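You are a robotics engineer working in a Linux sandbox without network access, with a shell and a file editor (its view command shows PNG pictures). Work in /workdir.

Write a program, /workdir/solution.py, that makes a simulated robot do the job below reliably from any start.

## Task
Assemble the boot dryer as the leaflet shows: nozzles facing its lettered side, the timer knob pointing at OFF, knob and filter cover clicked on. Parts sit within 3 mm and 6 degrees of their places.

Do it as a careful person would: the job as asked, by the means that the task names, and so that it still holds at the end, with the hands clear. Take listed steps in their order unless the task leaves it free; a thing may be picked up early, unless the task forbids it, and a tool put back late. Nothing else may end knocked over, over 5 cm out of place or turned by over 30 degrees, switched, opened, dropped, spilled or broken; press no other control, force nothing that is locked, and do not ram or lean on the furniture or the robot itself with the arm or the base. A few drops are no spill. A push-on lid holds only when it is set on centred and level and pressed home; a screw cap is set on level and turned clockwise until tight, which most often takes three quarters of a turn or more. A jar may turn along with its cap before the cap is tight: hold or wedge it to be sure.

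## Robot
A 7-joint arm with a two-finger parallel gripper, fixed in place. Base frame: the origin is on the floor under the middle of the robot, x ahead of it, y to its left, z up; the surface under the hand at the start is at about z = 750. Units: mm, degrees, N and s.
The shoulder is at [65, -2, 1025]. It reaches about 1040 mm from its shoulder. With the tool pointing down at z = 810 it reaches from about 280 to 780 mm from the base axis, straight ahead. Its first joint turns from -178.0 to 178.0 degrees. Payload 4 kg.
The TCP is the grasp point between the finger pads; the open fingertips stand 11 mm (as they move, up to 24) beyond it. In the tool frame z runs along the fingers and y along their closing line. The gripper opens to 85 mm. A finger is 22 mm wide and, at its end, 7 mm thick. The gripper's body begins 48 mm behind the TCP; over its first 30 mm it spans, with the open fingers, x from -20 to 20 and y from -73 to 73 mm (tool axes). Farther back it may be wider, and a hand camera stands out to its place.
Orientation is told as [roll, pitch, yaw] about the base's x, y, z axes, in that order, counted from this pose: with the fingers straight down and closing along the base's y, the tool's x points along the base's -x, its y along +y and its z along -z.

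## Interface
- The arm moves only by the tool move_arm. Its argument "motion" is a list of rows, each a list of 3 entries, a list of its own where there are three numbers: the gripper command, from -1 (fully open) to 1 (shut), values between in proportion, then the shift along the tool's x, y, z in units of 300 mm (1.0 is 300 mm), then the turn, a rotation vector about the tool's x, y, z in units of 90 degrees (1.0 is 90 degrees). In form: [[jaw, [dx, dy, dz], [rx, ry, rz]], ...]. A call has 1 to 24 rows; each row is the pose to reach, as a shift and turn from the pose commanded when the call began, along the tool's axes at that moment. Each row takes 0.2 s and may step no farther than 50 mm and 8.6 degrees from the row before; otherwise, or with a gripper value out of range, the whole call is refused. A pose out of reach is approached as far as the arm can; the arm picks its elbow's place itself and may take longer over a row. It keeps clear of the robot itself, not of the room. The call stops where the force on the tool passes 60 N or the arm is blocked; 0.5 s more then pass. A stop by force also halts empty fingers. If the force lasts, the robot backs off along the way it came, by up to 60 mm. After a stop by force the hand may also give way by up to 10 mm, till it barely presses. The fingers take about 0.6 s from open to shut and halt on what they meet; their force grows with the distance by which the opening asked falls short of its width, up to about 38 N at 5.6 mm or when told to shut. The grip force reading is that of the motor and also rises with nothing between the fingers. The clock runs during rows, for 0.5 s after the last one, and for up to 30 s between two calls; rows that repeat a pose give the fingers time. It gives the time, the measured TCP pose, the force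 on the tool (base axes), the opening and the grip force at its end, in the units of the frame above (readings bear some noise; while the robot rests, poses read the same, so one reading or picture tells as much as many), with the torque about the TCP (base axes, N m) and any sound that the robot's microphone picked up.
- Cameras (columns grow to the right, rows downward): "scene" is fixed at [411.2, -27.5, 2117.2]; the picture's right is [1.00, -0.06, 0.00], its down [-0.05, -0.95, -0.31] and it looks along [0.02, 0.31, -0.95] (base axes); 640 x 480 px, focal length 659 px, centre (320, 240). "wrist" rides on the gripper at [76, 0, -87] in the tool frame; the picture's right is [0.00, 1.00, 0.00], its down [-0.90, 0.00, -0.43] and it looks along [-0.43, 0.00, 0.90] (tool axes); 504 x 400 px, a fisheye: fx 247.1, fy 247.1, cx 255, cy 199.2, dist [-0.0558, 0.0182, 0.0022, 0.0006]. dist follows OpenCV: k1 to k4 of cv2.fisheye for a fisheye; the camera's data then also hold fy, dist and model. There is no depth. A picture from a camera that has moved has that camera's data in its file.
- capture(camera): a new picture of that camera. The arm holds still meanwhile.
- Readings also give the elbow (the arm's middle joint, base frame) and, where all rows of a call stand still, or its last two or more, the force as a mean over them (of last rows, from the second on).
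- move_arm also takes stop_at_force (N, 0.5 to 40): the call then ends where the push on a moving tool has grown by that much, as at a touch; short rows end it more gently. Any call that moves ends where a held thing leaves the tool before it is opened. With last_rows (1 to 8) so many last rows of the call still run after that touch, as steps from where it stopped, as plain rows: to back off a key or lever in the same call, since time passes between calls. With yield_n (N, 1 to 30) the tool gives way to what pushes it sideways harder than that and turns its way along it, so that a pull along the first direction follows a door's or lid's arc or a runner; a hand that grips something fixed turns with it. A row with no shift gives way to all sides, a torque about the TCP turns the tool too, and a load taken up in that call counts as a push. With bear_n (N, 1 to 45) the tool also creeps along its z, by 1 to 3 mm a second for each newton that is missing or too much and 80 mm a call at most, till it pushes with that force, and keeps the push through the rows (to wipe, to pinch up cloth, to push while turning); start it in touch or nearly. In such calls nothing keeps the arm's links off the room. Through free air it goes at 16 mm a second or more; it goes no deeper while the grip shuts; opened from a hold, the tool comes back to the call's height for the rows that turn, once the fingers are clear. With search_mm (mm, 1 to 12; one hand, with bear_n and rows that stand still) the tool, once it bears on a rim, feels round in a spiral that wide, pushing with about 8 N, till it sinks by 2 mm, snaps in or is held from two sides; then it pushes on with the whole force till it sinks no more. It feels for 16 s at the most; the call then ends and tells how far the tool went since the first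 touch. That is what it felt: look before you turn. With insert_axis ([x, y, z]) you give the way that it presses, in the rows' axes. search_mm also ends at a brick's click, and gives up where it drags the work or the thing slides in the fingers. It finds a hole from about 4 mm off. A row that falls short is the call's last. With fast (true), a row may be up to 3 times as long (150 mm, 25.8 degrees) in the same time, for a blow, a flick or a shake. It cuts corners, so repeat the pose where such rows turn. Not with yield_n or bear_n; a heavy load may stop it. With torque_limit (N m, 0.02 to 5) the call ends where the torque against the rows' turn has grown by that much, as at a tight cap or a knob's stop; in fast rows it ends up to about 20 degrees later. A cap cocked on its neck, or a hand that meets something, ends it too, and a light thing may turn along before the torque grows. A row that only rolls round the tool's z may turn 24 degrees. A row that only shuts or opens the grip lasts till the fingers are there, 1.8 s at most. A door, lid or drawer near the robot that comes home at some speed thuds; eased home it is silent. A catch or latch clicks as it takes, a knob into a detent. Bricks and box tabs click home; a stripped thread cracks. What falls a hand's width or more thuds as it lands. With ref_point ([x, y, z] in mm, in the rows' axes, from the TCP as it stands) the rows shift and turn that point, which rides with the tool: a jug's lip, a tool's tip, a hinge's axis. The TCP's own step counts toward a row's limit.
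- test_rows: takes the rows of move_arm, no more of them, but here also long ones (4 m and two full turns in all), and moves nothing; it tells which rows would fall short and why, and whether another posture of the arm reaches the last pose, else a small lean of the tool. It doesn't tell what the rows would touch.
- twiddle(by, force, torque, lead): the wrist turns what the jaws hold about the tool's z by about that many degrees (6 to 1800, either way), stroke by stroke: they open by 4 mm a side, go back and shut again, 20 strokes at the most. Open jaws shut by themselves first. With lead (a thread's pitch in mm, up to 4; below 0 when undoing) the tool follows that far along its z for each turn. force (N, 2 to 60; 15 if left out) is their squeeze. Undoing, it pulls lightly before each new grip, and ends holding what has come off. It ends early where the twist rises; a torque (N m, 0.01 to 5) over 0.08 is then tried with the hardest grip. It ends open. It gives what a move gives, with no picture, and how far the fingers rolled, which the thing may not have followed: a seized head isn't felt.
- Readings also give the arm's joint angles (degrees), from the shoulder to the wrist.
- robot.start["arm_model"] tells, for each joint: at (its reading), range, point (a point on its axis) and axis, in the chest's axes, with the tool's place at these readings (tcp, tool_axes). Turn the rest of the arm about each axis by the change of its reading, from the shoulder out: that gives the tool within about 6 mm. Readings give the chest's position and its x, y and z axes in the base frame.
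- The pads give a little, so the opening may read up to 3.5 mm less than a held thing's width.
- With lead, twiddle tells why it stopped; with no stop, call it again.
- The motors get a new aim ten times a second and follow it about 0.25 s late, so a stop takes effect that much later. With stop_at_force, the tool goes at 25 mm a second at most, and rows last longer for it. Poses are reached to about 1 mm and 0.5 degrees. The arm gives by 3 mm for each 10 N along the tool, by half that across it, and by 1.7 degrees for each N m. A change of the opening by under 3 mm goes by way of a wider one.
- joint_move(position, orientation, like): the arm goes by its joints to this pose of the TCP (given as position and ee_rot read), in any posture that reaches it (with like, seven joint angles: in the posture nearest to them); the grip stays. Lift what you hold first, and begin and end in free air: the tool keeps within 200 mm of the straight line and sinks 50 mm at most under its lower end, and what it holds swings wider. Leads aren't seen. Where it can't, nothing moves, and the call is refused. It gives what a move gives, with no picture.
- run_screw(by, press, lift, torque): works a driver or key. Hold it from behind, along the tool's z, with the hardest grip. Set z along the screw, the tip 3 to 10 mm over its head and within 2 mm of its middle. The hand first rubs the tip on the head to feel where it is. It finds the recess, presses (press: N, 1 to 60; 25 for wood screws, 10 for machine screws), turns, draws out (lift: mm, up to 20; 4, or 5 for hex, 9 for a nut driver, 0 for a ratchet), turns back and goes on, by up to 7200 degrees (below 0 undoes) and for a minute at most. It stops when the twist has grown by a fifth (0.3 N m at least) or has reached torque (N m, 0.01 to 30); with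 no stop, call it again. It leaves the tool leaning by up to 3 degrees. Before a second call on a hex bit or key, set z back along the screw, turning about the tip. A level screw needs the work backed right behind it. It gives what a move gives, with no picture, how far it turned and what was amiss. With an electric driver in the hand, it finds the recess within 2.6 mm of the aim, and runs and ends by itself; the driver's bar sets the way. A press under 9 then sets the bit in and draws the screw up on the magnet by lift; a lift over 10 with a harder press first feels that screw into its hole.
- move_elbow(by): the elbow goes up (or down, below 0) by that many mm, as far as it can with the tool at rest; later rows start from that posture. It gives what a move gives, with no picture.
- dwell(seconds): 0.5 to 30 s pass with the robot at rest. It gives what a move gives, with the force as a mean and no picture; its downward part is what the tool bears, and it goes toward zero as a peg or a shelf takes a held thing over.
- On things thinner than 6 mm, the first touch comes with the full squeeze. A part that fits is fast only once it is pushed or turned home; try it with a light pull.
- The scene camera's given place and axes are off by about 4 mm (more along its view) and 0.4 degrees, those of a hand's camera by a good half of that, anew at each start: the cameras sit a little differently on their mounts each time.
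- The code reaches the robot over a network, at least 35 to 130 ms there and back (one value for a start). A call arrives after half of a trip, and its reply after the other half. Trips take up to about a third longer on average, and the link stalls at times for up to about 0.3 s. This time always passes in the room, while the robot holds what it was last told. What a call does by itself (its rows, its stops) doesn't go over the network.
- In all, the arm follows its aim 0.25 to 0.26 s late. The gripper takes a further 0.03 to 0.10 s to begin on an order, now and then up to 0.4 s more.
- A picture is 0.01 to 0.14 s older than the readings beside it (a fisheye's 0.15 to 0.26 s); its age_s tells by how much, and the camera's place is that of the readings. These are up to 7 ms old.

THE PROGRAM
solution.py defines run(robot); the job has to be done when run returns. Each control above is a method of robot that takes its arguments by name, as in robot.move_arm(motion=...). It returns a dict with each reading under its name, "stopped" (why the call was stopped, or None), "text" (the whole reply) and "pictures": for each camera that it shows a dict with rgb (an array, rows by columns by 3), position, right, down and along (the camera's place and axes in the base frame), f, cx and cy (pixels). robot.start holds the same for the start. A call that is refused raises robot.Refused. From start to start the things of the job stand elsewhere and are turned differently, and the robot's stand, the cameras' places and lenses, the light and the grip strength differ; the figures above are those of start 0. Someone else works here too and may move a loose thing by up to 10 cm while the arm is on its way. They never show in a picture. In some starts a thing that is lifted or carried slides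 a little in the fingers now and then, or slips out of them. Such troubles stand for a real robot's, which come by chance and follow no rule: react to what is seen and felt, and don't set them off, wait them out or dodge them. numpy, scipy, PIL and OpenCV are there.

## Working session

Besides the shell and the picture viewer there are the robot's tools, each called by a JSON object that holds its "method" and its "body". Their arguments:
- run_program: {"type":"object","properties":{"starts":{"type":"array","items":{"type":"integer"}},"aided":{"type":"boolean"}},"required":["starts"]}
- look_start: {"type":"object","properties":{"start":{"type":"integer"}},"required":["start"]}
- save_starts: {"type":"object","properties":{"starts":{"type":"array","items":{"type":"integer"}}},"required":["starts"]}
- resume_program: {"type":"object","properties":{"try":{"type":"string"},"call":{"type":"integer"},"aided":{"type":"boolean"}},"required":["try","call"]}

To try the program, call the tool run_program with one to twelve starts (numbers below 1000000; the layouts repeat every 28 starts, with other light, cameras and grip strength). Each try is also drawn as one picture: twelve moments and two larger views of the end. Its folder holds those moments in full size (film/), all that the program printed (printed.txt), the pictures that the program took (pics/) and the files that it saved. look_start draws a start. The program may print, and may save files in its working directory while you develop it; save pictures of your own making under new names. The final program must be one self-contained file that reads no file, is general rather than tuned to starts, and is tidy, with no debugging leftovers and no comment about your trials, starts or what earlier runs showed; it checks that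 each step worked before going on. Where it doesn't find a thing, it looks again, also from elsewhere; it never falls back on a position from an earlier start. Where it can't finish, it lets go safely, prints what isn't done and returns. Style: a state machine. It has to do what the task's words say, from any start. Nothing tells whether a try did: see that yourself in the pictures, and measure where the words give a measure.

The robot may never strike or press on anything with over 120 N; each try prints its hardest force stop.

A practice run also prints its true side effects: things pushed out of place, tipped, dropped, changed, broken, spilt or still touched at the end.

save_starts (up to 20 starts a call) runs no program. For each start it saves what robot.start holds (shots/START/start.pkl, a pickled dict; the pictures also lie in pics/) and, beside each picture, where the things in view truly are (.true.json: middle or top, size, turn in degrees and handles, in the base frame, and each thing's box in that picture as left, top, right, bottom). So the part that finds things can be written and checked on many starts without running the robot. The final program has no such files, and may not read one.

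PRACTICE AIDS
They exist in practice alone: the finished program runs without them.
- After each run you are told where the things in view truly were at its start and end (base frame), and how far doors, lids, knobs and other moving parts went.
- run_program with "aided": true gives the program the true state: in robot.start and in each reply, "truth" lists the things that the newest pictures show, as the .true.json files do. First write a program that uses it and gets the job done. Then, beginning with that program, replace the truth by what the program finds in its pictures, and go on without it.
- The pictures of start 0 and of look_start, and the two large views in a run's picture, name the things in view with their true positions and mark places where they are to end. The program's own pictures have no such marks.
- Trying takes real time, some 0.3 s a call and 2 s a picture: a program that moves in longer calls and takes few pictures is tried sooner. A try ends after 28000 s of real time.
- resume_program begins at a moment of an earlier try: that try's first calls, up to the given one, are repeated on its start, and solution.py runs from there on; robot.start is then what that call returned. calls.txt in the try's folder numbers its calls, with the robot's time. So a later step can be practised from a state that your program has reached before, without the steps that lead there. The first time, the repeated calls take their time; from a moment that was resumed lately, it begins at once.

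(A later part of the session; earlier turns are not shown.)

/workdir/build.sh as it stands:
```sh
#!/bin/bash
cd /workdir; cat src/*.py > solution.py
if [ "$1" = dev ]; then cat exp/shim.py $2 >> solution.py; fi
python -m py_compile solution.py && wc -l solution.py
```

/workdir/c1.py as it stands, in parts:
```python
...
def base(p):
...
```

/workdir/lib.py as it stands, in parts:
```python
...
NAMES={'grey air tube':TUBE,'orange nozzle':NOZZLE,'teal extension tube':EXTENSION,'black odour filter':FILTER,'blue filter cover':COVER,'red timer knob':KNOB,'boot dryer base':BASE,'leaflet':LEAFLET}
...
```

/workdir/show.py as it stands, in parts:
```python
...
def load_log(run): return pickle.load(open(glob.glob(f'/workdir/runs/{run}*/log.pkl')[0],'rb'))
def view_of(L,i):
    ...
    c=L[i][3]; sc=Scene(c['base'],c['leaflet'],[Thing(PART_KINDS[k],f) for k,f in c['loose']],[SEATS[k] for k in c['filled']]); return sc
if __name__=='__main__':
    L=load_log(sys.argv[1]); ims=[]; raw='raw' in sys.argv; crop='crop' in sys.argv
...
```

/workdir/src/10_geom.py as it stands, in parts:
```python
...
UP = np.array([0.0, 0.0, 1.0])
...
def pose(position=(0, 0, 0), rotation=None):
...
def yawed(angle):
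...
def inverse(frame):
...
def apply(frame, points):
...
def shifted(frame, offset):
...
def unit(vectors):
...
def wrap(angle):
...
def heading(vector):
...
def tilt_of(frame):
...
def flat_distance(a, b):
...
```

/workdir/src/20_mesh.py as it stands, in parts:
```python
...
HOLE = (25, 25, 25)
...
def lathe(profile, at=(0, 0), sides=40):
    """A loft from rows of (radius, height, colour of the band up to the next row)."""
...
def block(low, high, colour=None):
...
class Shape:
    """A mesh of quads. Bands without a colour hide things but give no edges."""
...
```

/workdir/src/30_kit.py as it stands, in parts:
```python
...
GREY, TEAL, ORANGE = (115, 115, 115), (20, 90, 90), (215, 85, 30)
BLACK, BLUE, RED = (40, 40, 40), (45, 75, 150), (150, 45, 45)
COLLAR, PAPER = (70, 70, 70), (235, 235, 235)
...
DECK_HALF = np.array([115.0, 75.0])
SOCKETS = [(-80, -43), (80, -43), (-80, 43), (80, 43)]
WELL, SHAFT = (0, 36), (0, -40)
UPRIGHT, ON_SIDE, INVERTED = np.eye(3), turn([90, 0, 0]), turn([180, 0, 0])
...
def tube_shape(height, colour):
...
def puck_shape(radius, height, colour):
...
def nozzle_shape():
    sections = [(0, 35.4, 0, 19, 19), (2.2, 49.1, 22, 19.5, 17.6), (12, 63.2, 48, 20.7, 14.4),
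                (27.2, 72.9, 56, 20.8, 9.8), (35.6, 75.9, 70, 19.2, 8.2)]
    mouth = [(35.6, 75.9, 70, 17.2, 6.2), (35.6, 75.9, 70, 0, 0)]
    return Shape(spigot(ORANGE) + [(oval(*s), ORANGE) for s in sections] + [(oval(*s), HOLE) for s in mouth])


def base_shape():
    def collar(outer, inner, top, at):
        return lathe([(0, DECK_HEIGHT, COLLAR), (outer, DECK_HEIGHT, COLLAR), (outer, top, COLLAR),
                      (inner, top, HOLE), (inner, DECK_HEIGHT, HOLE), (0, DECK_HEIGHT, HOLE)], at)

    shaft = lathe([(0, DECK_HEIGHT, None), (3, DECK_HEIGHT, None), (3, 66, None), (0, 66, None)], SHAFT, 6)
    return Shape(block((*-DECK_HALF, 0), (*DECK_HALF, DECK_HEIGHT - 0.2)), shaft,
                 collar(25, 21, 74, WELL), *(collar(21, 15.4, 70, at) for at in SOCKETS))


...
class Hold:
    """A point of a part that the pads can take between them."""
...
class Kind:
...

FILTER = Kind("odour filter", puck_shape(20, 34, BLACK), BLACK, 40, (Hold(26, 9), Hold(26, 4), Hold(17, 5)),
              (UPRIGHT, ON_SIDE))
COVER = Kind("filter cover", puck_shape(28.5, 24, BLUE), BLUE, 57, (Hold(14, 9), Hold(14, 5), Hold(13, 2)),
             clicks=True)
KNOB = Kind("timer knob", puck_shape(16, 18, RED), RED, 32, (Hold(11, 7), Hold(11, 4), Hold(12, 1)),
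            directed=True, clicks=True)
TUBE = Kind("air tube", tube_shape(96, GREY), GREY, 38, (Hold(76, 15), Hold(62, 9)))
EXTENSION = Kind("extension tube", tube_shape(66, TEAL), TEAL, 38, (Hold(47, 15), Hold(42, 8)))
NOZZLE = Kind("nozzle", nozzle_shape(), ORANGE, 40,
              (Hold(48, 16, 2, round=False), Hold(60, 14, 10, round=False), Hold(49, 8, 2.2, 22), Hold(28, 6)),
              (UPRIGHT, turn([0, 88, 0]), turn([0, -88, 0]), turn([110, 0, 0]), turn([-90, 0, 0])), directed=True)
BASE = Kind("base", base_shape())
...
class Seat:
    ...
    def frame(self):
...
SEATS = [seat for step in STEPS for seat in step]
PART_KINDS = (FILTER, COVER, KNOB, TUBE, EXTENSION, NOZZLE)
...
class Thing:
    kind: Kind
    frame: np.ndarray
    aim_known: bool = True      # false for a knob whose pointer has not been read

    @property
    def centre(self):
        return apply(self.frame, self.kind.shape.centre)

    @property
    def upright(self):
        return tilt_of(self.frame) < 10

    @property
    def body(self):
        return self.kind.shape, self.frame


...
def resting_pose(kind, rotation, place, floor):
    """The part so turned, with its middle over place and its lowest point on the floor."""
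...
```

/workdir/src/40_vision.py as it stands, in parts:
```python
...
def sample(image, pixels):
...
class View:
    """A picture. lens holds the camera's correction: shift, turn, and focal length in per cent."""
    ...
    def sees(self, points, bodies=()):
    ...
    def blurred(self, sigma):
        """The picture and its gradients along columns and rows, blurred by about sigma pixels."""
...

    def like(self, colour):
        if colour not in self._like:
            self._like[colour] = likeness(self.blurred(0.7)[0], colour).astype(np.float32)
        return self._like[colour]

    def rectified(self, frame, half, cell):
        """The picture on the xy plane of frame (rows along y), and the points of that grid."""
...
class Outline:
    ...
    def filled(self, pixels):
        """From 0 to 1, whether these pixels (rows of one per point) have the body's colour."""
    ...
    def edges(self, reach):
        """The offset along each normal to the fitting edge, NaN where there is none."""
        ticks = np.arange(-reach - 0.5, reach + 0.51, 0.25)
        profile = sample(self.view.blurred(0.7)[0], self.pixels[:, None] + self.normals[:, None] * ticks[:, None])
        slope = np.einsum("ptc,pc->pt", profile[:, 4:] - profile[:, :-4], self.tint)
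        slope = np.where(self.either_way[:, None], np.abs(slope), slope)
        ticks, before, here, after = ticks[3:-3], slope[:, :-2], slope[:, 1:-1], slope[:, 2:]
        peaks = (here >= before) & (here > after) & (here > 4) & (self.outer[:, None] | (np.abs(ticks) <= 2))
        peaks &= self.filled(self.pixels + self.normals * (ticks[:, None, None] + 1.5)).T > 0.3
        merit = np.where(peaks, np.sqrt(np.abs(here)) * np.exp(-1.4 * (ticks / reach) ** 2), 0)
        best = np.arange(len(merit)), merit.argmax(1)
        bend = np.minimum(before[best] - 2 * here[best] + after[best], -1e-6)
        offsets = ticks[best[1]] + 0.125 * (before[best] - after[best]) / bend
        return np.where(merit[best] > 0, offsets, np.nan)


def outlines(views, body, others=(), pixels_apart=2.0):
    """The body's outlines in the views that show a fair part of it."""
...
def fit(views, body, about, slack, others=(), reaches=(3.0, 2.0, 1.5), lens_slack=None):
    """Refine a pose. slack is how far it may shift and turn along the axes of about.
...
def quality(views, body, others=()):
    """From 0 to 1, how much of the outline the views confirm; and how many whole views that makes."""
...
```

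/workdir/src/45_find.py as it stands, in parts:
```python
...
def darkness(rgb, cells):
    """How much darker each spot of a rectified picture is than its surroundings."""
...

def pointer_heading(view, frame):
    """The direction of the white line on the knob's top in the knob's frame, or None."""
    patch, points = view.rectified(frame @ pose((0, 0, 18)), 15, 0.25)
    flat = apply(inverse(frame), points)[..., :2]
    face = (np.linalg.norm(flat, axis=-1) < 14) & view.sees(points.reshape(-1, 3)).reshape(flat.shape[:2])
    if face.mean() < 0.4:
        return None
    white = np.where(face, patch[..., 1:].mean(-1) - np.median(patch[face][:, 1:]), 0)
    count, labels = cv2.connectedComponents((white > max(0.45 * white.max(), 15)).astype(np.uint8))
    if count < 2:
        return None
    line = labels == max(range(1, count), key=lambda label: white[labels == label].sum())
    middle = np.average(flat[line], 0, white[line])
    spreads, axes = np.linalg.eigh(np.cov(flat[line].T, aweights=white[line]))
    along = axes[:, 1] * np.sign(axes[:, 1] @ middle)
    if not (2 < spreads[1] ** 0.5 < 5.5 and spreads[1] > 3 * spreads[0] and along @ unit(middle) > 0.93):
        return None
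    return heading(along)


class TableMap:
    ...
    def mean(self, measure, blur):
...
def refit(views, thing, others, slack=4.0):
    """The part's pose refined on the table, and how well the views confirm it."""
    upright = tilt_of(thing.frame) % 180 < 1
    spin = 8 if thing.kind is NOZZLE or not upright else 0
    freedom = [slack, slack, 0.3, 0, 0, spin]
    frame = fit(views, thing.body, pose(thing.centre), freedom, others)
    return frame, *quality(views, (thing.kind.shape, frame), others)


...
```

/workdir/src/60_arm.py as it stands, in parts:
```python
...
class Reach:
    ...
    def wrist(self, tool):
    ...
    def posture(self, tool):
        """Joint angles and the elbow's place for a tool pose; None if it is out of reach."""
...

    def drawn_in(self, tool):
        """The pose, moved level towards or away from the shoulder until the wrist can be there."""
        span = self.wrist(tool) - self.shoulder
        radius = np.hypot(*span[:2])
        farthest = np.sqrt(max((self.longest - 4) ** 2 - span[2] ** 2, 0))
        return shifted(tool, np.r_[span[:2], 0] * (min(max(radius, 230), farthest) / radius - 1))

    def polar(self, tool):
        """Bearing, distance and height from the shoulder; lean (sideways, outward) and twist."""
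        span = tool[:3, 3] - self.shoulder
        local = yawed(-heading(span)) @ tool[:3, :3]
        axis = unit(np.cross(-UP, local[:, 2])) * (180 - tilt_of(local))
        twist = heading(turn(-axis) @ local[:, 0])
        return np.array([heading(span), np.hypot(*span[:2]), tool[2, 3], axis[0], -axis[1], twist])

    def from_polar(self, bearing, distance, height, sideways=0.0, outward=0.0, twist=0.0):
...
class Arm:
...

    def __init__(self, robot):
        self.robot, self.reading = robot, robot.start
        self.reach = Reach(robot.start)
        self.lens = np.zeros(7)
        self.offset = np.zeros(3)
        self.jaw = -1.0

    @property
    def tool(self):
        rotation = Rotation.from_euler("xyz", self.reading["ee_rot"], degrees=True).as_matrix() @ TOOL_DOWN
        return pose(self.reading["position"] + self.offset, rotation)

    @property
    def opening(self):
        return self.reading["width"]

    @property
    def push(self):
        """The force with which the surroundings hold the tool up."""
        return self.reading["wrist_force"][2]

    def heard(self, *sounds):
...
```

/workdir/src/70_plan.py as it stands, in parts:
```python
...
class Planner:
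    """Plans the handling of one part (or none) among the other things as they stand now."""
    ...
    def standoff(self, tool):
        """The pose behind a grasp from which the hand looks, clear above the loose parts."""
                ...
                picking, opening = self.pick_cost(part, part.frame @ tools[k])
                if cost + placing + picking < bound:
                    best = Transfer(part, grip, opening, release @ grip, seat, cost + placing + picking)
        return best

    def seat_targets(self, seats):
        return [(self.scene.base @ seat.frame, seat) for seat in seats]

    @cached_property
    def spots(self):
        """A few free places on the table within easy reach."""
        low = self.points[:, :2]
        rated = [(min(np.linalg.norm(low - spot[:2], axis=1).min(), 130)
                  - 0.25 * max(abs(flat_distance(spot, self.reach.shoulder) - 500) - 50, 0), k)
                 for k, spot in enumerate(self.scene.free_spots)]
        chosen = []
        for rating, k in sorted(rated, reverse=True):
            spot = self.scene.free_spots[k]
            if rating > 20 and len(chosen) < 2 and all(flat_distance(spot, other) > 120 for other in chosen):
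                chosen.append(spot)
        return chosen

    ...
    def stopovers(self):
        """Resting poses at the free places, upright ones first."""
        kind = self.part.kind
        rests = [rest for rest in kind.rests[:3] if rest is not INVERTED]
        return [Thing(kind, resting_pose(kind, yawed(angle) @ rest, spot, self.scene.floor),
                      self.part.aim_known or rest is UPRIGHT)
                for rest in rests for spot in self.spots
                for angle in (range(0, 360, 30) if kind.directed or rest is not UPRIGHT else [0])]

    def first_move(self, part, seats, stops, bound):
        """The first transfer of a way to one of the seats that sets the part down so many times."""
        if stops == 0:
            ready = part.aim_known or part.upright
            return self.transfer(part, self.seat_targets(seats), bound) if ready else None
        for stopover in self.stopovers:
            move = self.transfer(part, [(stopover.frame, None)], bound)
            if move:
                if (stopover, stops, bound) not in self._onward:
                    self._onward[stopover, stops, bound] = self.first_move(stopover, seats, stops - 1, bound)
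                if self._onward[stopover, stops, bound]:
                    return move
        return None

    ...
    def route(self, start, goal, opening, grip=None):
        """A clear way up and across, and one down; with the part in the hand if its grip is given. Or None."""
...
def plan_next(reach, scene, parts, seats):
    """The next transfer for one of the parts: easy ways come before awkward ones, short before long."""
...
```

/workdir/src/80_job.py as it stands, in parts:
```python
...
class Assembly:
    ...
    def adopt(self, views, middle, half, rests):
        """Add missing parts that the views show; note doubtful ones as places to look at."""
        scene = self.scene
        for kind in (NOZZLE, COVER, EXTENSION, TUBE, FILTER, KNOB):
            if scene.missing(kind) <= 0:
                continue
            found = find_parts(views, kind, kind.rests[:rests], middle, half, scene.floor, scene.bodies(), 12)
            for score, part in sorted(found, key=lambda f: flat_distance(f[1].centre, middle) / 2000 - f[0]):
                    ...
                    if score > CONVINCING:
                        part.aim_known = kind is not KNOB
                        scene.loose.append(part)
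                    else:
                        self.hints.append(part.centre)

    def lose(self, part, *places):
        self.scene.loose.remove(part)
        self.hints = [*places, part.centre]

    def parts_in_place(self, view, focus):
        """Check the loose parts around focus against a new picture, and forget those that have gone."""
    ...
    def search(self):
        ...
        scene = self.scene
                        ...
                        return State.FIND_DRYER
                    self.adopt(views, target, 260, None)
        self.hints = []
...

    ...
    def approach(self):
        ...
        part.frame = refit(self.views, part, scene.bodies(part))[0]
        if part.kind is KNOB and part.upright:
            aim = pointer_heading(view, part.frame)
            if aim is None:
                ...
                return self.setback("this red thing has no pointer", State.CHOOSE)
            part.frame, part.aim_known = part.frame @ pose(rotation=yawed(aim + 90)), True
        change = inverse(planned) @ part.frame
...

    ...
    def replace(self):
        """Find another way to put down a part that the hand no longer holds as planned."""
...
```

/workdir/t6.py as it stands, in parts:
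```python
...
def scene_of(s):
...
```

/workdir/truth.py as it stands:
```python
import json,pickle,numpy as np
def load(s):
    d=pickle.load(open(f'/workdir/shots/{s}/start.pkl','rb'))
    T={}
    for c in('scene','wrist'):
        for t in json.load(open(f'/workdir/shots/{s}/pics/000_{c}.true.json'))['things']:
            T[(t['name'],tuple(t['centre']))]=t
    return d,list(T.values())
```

```bash
cd /workdir && cat > ed.py <<'E'
def sub(p,old,new):
    p=p if '/' in p else [f for f in __import__('glob').glob('/workdir/src/*.py') if f.split('/')[-1].startswith(p)][0]
    s=open(p).read(); assert s.count(old)==1,(p,old[:80],s.count(old)); open(p,'w').write(s.replace(old,new))
def between(p,a,b,new):
    p=p if '/' in p else [f for f in __import__('glob').glob('/workdir/src/*.py') if f.split('/')[-1].startswith(p)][0]
    s=open(p).read(); assert s.count(a)==1,(p,a,s.count(a)); i=s.index(a); j=s.index(b,i+1) if b else len(s); open(p,'w').write(s[:i]+new+s[j:])
E
python - <<'E'
from ed import *
sub('40','''    def like(self, colour):''','''    @cached_property
    def light(self):
        """The picture in proportion to the light, where the lens's blur does not displace edges."""
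        return cv2.GaussianBlur(self.rgb ** 2, (0, 0), 0.7)

    def like(self, colour):''')
sub('40','''        profile = sample(self.view.blurred(0.7)[0], self.pixels[:, None] + self.normals[:, None] * ticks[:, None])
''','''        profile = sample(self.view.light, self.pixels[:, None] + self.normals[:, None] * ticks[:, None])
        profile = profile / (2 * np.sqrt(profile.mean((1, 2), keepdims=True)) + 10)
''')
sub('45','freedom = [slack, slack, 0.3, 0, 0, spin]','freedom = [slack, slack, 0, 0, 0, spin]')
between('60','    def drawn_in(self, tool):','    def polar(self','''    def attainable(self, tool):
        """A pose near this one that the arm can take: drawn in or out, and less twisted if need be."""
        polar = self.polar(tool)
        easy = np.r_[polar[:3], 0, 25, polar[5] / 2]
        for values in np.linspace(polar, easy, 21):
            tool = self.from_polar(*values)
            span = self.wrist(tool) - self.shoulder
            radius = np.hypot(*span[:2])
            farthest = np.sqrt(max((self.longest - 4) ** 2 - span[2] ** 2, 0))
            tool = shifted(tool, np.r_[span[:2], 0] * (min(max(radius, 230), farthest) / radius - 1))
            if self.posture(tool) is not None:
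                break
        return tool

''')
E
sed -i 's/drawn_in(/attainable(/g' src/*.py
cat > t10.py <<'E'
# part pose errors on the table, from the approach + grasp pictures
from show import *
np.set_printoptions(suppress=True,linewidth=200,precision=1)
res={}
for run in sys.argv[1:]:
    L=load_log(run); idx=[i for i,e in enumerate(L) if e[0]=='capture' and e[3]['state']=='survey']
    T=[t for i in idx for t in L[i][2]['truth'] if 'dryer base' in t['name']][0]; b0=L[idx[-1]][3]['base']
    lens=np.zeros(7); V=[View(L[i][2]['pictures']['wrist'],lens,L[i][3]['width']) for i in idx]
    b=fit(V,(BASE.shape,b0),b0,[20,20,10,0,0,10],reaches=(5,3,2,1.5,1.5),lens_slack=[3,3,3,.4,.4,.4,.5]); db=b[:3,3]-[*T['centre'][:2],750]
    print(run,db,lens.round(2).tolist())
    caps=[i for i,e in enumerate(L) if e[0]=='capture']
    for a,g in zip(caps,caps[1:]):
        if L[g][3]['state']=='grasp' and not L[g][3]['holding']:
            m=L[g][3]['move']; k=PART_KINDS[m['kind']]; V=[View(L[i][2]['pictures']['wrist'],lens,L[i][3]['width']) for i in (a,g)]
            f=m['frame'].copy(); f[2,3]=b[2,3]; cen=(0,-9.5,41.5) if k is NOZZLE else (0,0,0)
            T=[t for t in L[g][2]['truth'] if NAMES.get(t['name']) is k]
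            if not T: continue
            t=min(T,key=lambda t:flat_distance(f[:3,3],t['centre']))
            if flat_distance(apply(f,cen),t['centre'])>5 or t['foot_top_z'][0]>752: continue
            f1=fit(V,(k.shape,f),pose(apply(f,k.shape.centre)),[4,4,0,0,0,8*(k is NOZZLE)]); f2=fit(V,(k.shape,f),pose(apply(f,k.shape.centre)),[4,4,4,0,0,8*(k is NOZZLE)])
            x=unit(V[1].tool[:3,0]*(1,1,0)); y=np.cross(UP,x); e=apply(f1,cen)-t['centre']-db
            res.setdefault(k.name,[]).append([e@x,e@y,f2[2,3]-f[2,3],quality(V,(k.shape,f1))[0]*10,wrap(heading(f1[:,0])-t['yaw']) if k is NOZZLE else 0])
for k,v in res.items(): print(k,len(v),np.mean(v,0),np.std(v,0))
E
OMP_NUM_THREADS=1 python t10.py 015 016_start1 016_start3 016_start4 016_start5 016_start6 016_start7
```

```text
015 [ 0.   1.  -1.4] [0.85, 0.4, 2.18, -0.29, 0.16, -0.12, -0.03]
016_start1 [-0.4  0.6 -1.2] [0.09, 1.79, -0.54, -0.31, 0.22, 0.25, -0.08]
016_start3 [-0.9 -1.3 -1.7] [2.91, 1.82, -2.59, -0.0, -0.09, -0.15, -0.14]
016_start4 [-0.3  0.9 -0.9] [1.71, 0.35, 1.85, -0.09, 0.11, -0.08, -0.09]
016_start5 [ 1.4  0.7 -0.5] [1.39, -0.25, 0.87, -0.33, 0.07, 0.03, -0.17]
016_start6 [ 0.8  0.2 -0.6] [-0.36, 1.94, 0.45, -0.08, 0.01, -0.25, -0.18]
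016_start7 [ 0.3 -0.8 -0.6] [-1.71, 1.94, 3.79, -0.11, 0.02, -0.14, 0.03]
odour filter 7 [-0.9 -0.1  0.9  9.7  0. ] [0.3 0.5 0.2 0.1 0. ]
filter cover 7 [-0.9 -0.3  0.9  7.2  0. ] [0.5 0.3 0.2 0.6 0. ]
timer knob 7 [-0.9 -0.5 -0.5  7.6  0. ] [0.4 0.3 0.6 0.5 0. ]
air tube 29 [-0.4 -0.3  0.5  7.4  0. ] [0.4 0.4 0.3 0.7 0. ]
extension tube 14 [-0.4 -0.1  0.4  4.5  0. ] [0.5 0.5 0.5 0.9 0. ]
nozzle 27 [-0.2 -0.1  1.9  6.8 -0.2] [0.6 0.6 0.3 0.9 0.6]
```

```bash
cd /workdir && cat > t11.py <<'E'
from show import *
from scipy.optimize import least_squares
np.set_printoptions(suppress=True,linewidth=200,precision=2)
D=[]
for run in sys.argv[1:]:
    L=load_log(run); idx=[i for i,e in enumerate(L) if e[0]=='capture' and e[3]['state']=='survey']
    b0=L[idx[-1]][3]['base']; lens=np.zeros(7); V=[View(L[i][2]['pictures']['wrist'],lens,L[i][3]['width']) for i in idx]; D.append((V,b0,lens)); del L
def shape(deck,so,si,st,wo,wi,wt):
    def collar(outer, inner, top, at):
        return lathe([(0, deck, COLLAR), (outer, deck, COLLAR), (outer, top, COLLAR),(inner, top, HOLE), (inner, deck, HOLE), (0, deck, HOLE)], at)
    return Shape(block((*-DECK_HALF, 0), (*DECK_HALF, deck - 0.2)),collar(wo,wi,wt, WELL), *(collar(so,si,st, at) for at in SOCKETS))
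for P in ((52,21,15.4,70,25,21,74),(52,21,15.4,69,25,21,73),(52,21,15.4,68,25,21,74),(51,21,15.4,70,25,21,74),(50,21,15.4,70,25,21,74),(52,20.7,15.4,70,24.7,21,74),(52,21.3,15.4,70,25.3,21,74),(52,21,15.8,70,25,21,74)):
    S=shape(*P); R=[]
    for V,b0,lens in D:
        lens[:]=0; b=fit(V,(S,b0),b0,[20,20,10,0,0,10],reaches=(4,2,1.5),lens_slack=[3,3,3,.4,.4,.4,.5])
        e=np.concatenate([o.edges(1.5) for o in outlines(V,(S,b))]); R.append([b[2,3]-750,lens[6],np.nanmean(e),np.nanmedian(np.abs(e))*10])
    print(P,np.mean(R,0),flush=True)
E
OMP_NUM_THREADS=1 python t11.py 015 016_start1 016_start3 016_start5 016_start7
```

```text
(52, 21, 15.4, 70, 25, 21, 74) [-1.11 -0.07  0.1   2.03]
(52, 21, 15.4, 69, 25, 21, 73) [-0.32 -0.14  0.04  1.96]
(52, 21, 15.4, 68, 25, 21, 74) [ 0.1  -0.16  0.02  2.26]
(51, 21, 15.4, 70, 25, 21, 74) [-0.87  0.01  0.15  2.28]
(50, 21, 15.4, 70, 25, 21, 74) [-0.85  0.08  0.2   2.57]
(52, 20.7, 15.4, 70, 24.7, 21, 74) [-0.93 -0.18 -0.04  2.29]
(52, 21.3, 15.4, 70, 25.3, 21, 74) [-1.37  0.06  0.23  2.51]
(52, 21, 15.8, 70, 25, 21, 74) [-1.08 -0.04  0.04  1.93]
```

```bash
cd /workdir && sed -i 's/^for P in .*/for P in ((52,21,15.8,69,25,21.4,73),(52,21,15.8,69,25,21,74),(52,21,16,69,25,21.5,74),(52,21,15.8,68.5,25,21,72),(52.5,21,15.8,69,25,21,73),(52,21,15.8,69,25,20.6,73),(52,21,16.2,69,25,21,73),(52,21,15.8,69,25.4,21,73)):/' t11.py && OMP_NUM_THREADS=1 python t11.py 015 016_start1 016_start3 016_start5 016_start7
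```

```text
(52, 21, 15.8, 69, 25, 21.4, 73) [-0.27 -0.1  -0.03  1.94]
(52, 21, 15.8, 69, 25, 21, 74) [-0.45 -0.1   0.    1.98]
(52, 21, 16, 69, 25, 21.5, 74) [-0.36 -0.08 -0.04  2.02]
(52, 21, 15.8, 68.5, 25, 21, 72) [ 0.22 -0.15 -0.06  2.02]
(52.5, 21, 15.8, 69, 25, 21, 73) [-0.38 -0.14 -0.05  1.97]
(52, 21, 15.8, 69, 25, 20.6, 73) [-0.31 -0.13 -0.    1.92]
(52, 21, 16.2, 69, 25, 21, 73) [-0.22 -0.1  -0.08  2.  ]
(52, 21, 15.8, 69, 25.4, 21, 73) [-0.34 -0.07  0.02  2.02]
```

```bash
cd /workdir && python - <<'E'
from ed import *
sub('30','collar(25, 21, 74, WELL), *(collar(21, 15.4, 70, at) for at in SOCKETS))','collar(25, 21, 73, WELL), *(collar(21, 15.8, 69, at) for at in SOCKETS))')
E
cat > mkdata.py <<'E'
# compact data: per transfer the approach/grasp/held/align pictures with a fresh calibration
from show import *
out=[]
for run in sys.argv[2:]:
    L=load_log(run); idx=[i for i,e in enumerate(L) if e[0]=='capture' and e[3]['state']=='survey']
    T=[t for i in idx for t in L[i][2]['truth'] if 'dryer base' in t['name']][0]; b0=L[idx[-1]][3]['base']
    lens=np.zeros(7); V=[View(L[i][2]['pictures']['wrist'],lens,L[i][3]['width']) for i in idx]
    b=fit(V,(BASE.shape,b0),b0,[20,20,10,0,0,10],reaches=(5,3,2,1.5,1.5),lens_slack=[3,3,3,.4,.4,.4,.5]); db=b[:3,3]-[*T['centre'][:2],750]
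    caps=[i for i,e in enumerate(L) if e[0]=='capture']
    for n,(a,g) in enumerate(zip(caps,caps[1:])):
        if L[g][3]['state']=='grasp' and not L[g][3]['holding']:
            m=L[g][3]['move']; k=PART_KINDS[m['kind']]; held=list(itertools.takewhile(lambda i:L[i][3]['holding'],caps[n+2:]))
            if not held: continue
            def tr(i,f):
                T=[t for t in L[i][2]['truth'] if NAMES.get(t['name']) is k]
                return min(T,key=lambda t:np.linalg.norm(f[:3,3]-t['centre'])) if T else None
            out.append(dict(run=run,kind=m['kind'],lens=lens,db=db,frame=m['frame'],grip=L[held[0]][3]['move']['grip'],idx=[a,g]+held,
                pics=[(L[i][2]['pictures']['wrist'],L[i][3]['width']) for i in [a,g]+held],truth=[tr(i,m['frame']) for i in (a,g)]+[tr(i,view_of(L,i).tool@L[i][3]['move']['grip']) for i in held]))
pickle.dump(out,open(sys.argv[1],'wb')); print(len(out))
E
OMP_NUM_THREADS=1 python mkdata.py d1.pkl 015 016_start1 016_start3 016_start4 016_start5 016_start6 016_start7
cat > t12.py <<'E'
from show import *
np.set_printoptions(suppress=True,linewidth=200,precision=2)
D=pickle.load(open('d1.pkl','rb'))
def puck(r,h,c,colour,cb=0): return Shape(lathe([(0,0,colour),(r-cb,0,colour),(r,cb+1e-3,colour),(r,h-c,colour),(r-c,h,colour),(0,h,colour)]))
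def test(kind,S,label):
    R=[]
    for d in [d for d in D if PART_KINDS[d['kind']] is kind and d['frame'][2,3]<755][:8]:
        V=[View(p,d['lens'],w) for p,w in d['pics'][:2]]; f=d['frame'].copy(); f[2,3]=750+d['db'][2]; c=pose(apply(f,S.centre)); sp=8*(kind is NOZZLE)
        f1=fit(V,(S,f),c,[4,4,0,0,0,sp]); f2=fit(V,(S,f1),c,[4,4,4,0,0,sp]); O=outlines(V,(S,f1)); e=np.concatenate([o.edges(1.5) for o in O]); out=np.concatenate([o.outer for o in O])
        x=unit(V[1].tool[:3,0]*(1,1,0)); R.append([(apply(f1,(0,-9.5*(sp>0),0))-d['truth'][1]['centre']-d['db'])@x,f2[2,3]-f[2,3],np.nanmean(e[out]),np.nanmedian(np.abs(e)),np.mean(np.isnan(e))])
    print(kind.name,label,'ex,dz,mean,med,miss',np.mean(R,0),flush=True)
if __name__=='__main__':
  for P in ((16,18,.8),(16,18,1.5),(16,17,1),(15.7,18,1),(16,17.5,1.5),(16,18,2)): test(KNOB,puck(*P,RED),P)
  for P in ((28.5,24,.8),(28.5,24,1.5),(28.3,24,1.5),(28.5,24,2.5)): test(COVER,puck(*P,BLUE),P)
  for P in ((20,34,.8),(20,34,0.2)): test(FILTER,puck(*P,BLACK),P)
  for k in (TUBE,EXTENSION,NOZZLE): test(k,k.shape,'')
  for dz in (1,2): test(NOZZLE,Shape(*[[(p+[0,0,dz*(p[0,2]>20)],c) for p,c in l] for l in NOZZLE.shape.lofts]),dz)
E
OMP_NUM_THREADS=1 python t12.py
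```

```text
92
timer knob (16, 18, 0.8) ex,dz,mean,med,miss [-0.43 -1.46  0.33  0.29  0.13]
timer knob (16, 18, 1.5) ex,dz,mean,med,miss [-0.6  -0.55  0.17  0.29  0.1 ]
timer knob (16, 17, 1) ex,dz,mean,med,miss [-0.68 -0.04  0.07  0.28  0.11]
timer knob (15.7, 18, 1) ex,dz,mean,med,miss [-0.31  0.23 -0.02  0.23  0.08]
timer knob (16, 17.5, 1.5) ex,dz,mean,med,miss [-0.68 -0.01  0.07  0.3   0.11]
timer knob (16, 18, 2) ex,dz,mean,med,miss [-0.67  0.02  0.06  0.27  0.11]
filter cover (28.5, 24, 0.8) ex,dz,mean,med,miss [-0.48 -0.    0.03  0.19  0.16]
filter cover (28.5, 24, 1.5) ex,dz,mean,med,miss [-0.75  0.77 -0.27  0.34  0.16]
filter cover (28.3, 24, 1.5) ex,dz,mean,med,miss [-0.72  1.35 -0.4   0.45  0.22]
filter cover (28.5, 24, 2.5) ex,dz,mean,med,miss [-0.84  1.89 -0.31  0.39  0.37]
odour filter (20, 34, 0.8) ex,dz,mean,med,miss [-0.47 -0.03  0.    0.19  0.01]
odour filter (20, 34, 0.2) ex,dz,mean,med,miss [-0.28 -0.73  0.18  0.24  0.01]
air tube  ex,dz,mean,med,miss [ 0.01 -0.39  0.04  0.29  0.11]
extension tube  ex,dz,mean,med,miss [ 0.03 -0.43  0.02  0.37  0.42]
nozzle  ex,dz,mean,med,miss [-0.39  0.91 -0.34  0.42  0.11]
nozzle 1 ex,dz,mean,med,miss [-0.01 -0.1  -0.02  0.3   0.12]
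nozzle 2 ex,dz,mean,med,miss [ 0.11 -1.06  0.13  0.31  0.21]
```

```bash
cd /workdir && python - <<'E'
from ed import *
sub('30','''    sections = [(0, 35.4, 0, 19, 19), (2.2, 49.1, 22, 19.5, 17.6), (12, 63.2, 48, 20.7, 14.4),
                (27.2, 72.9, 56, 20.8, 9.8), (35.6, 75.9, 70, 19.2, 8.2)]
    mouth = [(35.6, 75.9, 70, 17.2, 6.2), (35.6, 75.9, 70, 0, 0)]''','''    sections = [(0, 36.4, 0, 19, 19), (2.2, 50, 22, 19.5, 17.6), (12, 64.2, 48, 20.7, 14.4),
                (27.2, 73.9, 56, 20.8, 9.8), (35.6, 76.9, 70, 19.2, 8.2)]
    mouth = [(35.6, 76.9, 70, 17.2, 6.2), (35.6, 76.9, 70, 0, 0)]''')
between('30','FILTER = Kind(','NOZZLE = Kind(','''FILTER = Kind("odour filter", puck_shape(20, 34, BLACK), BLACK, 40, (Hold(26, 9), Hold(26, 4), Hold(17, 5)),
              (UPRIGHT, ON_SIDE))
COVER = Kind("filter cover", puck_shape(28.5, 24, BLUE), BLUE, 57, (Hold(14, 9), Hold(17, 7), Hold(7, 7)),
             clicks=True)
KNOB = Kind("timer knob", puck_shape(15.7, 18, RED), RED, 32, (Hold(11, 7), Hold(15, 6), Hold(3, 6)),
            directed=True, clicks=True)
TUBE = Kind("air tube", tube_shape(96, GREY), GREY, 38, (Hold(76, 15), Hold(62, 9), Hold(32, 9)))
EXTENSION = Kind("extension tube", tube_shape(66, TEAL), TEAL, 38, (Hold(47, 15), Hold(44, 8), Hold(28, 8)))
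''')
sub('30','''    aim_known: bool = True      # false for a knob whose pointer has not been read
''','')
sub('30','''    @property
    def body(self):''','''    @property
    def reversed(self):
        """The pose of a round part turned end over end."""
        return self.frame @ pose(2 * self.kind.shape.centre, INVERTED)

    @property
    def body(self):''')
sub('70','''        return [Thing(kind, resting_pose(kind, yawed(angle) @ rest, spot, self.scene.floor),
                      self.part.aim_known or rest is UPRIGHT)
''','''        return [Thing(kind, resting_pose(kind, yawed(angle) @ rest, spot, self.scene.floor))
''')
sub('70','ready = part.aim_known or part.upright','ready = part.upright or not part.kind.clicks')
sub('80','''                        part.aim_known = kind is not KNOB
''','')
between('45','def pointer_heading','    white = np.where','''def top_face(view, kind, frame):
    """The picture of a round part's top, the places of its pixels on the part, and which of them show it."""
    radius, _, height = kind.shape.corners.max(0)
    patch, points = view.rectified(frame @ pose((0, 0, height)), radius, radius / 60)
    flat = apply(inverse(frame), points)[..., :2]
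    seen = view.sees(points.reshape(-1, 3)).reshape(flat.shape[:2])
    return patch, flat, seen & (np.linalg.norm(flat, axis=-1) < 0.88 * radius)


def right_way_round(view, part):
    """The pose of the knob or the cover, reversed if the end in view calls for it."""
    facing = unit(view.eye - part.centre) @ part.frame[:3, 2]
    top_in_view, bottom_in_view = (part.frame, part.reversed) if facing > 0 else (part.reversed, part.frame)
    patch, flat, face = top_face(view, part.kind, top_in_view)
    if abs(facing) < 0.6 or face.mean() < 0.4:
        return part.frame
    if part.kind is KNOB:
        bore = np.linalg.norm(flat, axis=-1) < 2.5
        is_top = np.median(patch[bore][:, 0]) > 0.65 * np.median(patch[face][:, 0])
    else:
        is_top = np.mean(darkness(patch, 11)[face] > 0.12) > 0.12
    return top_in_view if is_top else bottom_in_view


def pointer_heading(view, frame):
    """The direction of the white line on the knob's top in the knob's frame, or None."""
    patch, flat, face = top_face(view, KNOB, frame)
    if face.mean() < 0.3:
        return None
''')
sub('80','''        if part.kind is KNOB and part.upright:
''','''        if part.kind in (KNOB, COVER):
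            part.frame = right_way_round(view, part)
        if part.kind is KNOB and part.upright:
''')
sub('80','part.frame, part.aim_known = part.frame @ pose(rotation=yawed(aim + 90)), True','part.frame = part.frame @ pose(rotation=yawed(aim + 90))')
sub('80','''                    self.adopt(views, target, 260, None)''','''                    self.parts_in_place(views[0], target)
                    self.adopt(views, target, 260, None)''')
sub('80','''        self.hints = [*places, part.centre]''','''        self.hints += [*places, part.centre]''')
E
cat > t13.py <<'E'
# planner on dropped parts
from t6 import *
for s in map(int,sys.argv[1:]):
    rng=np.random.default_rng(s)
    for kind in PART_KINDS:
      for ri,rest in enumerate(kind.rests):
        if ri==0: continue
        sc,R=scene_of(s); n=[q.kind for q in SEATS].index(kind)+(3 if kind in(TUBE,NOZZLE) and rng.random()<.5 else 0)
        for q in SEATS[:n]:
            c=[p for p in sc.loose if p.kind is q.kind]
            if c: sc.loose.remove(c[0])
            sc.filled.append(q)
        p=[p for p in sc.loose if p.kind is kind][0]; p.frame=resting_pose(kind,yawed(rng.uniform(0,360))@rest,p.centre,750)
        g=np.mgrid[-400:401:20,-400:401:20].reshape(2,-1).T; sc.free_spots=[np.r_[sc.base[:2,3]+q,750] for q in g if min(flat_distance(sc.base[:2,3]+q,o) for o in sc.free_spots)<50]
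        t=time.time(); line=''; tool=R.from_polar(heading(sc.base[:3,3]-R.shoulder),450,1060,0,25,0)
        for step in range(5):
            m=plan_next(R,sc,[p],[SEATS[n]])
            if not m: line+=' FAIL'; break
            P=Planner(R,sc,p); r1=Planner(R,sc).route(tool,P.standoff(m.pick),m.opening); r2=P.route(m.pick,m.hover,kind.width,m.grip)
            line+=' [%.1f %d/%d ->%s]'%(m.cost,180-tilt_of(m.pick),180-tilt_of(m.release),'seat' if m.seat else '%d'%tilt_of(m.goal))+('' if r1 else '!R1')+('' if r2 else '!R2')
            if m.seat: break
            p.frame=m.goal
        print(s,kind.name,ri,line,'%.0fs'%(time.time()-t),flush=True)
E
./build.sh dev; (OMP_NUM_THREADS=1 timeout 1700 python t13.py 0 7 12 > t13.out 2>&1 &)
```

```text
1952 solution.py
```

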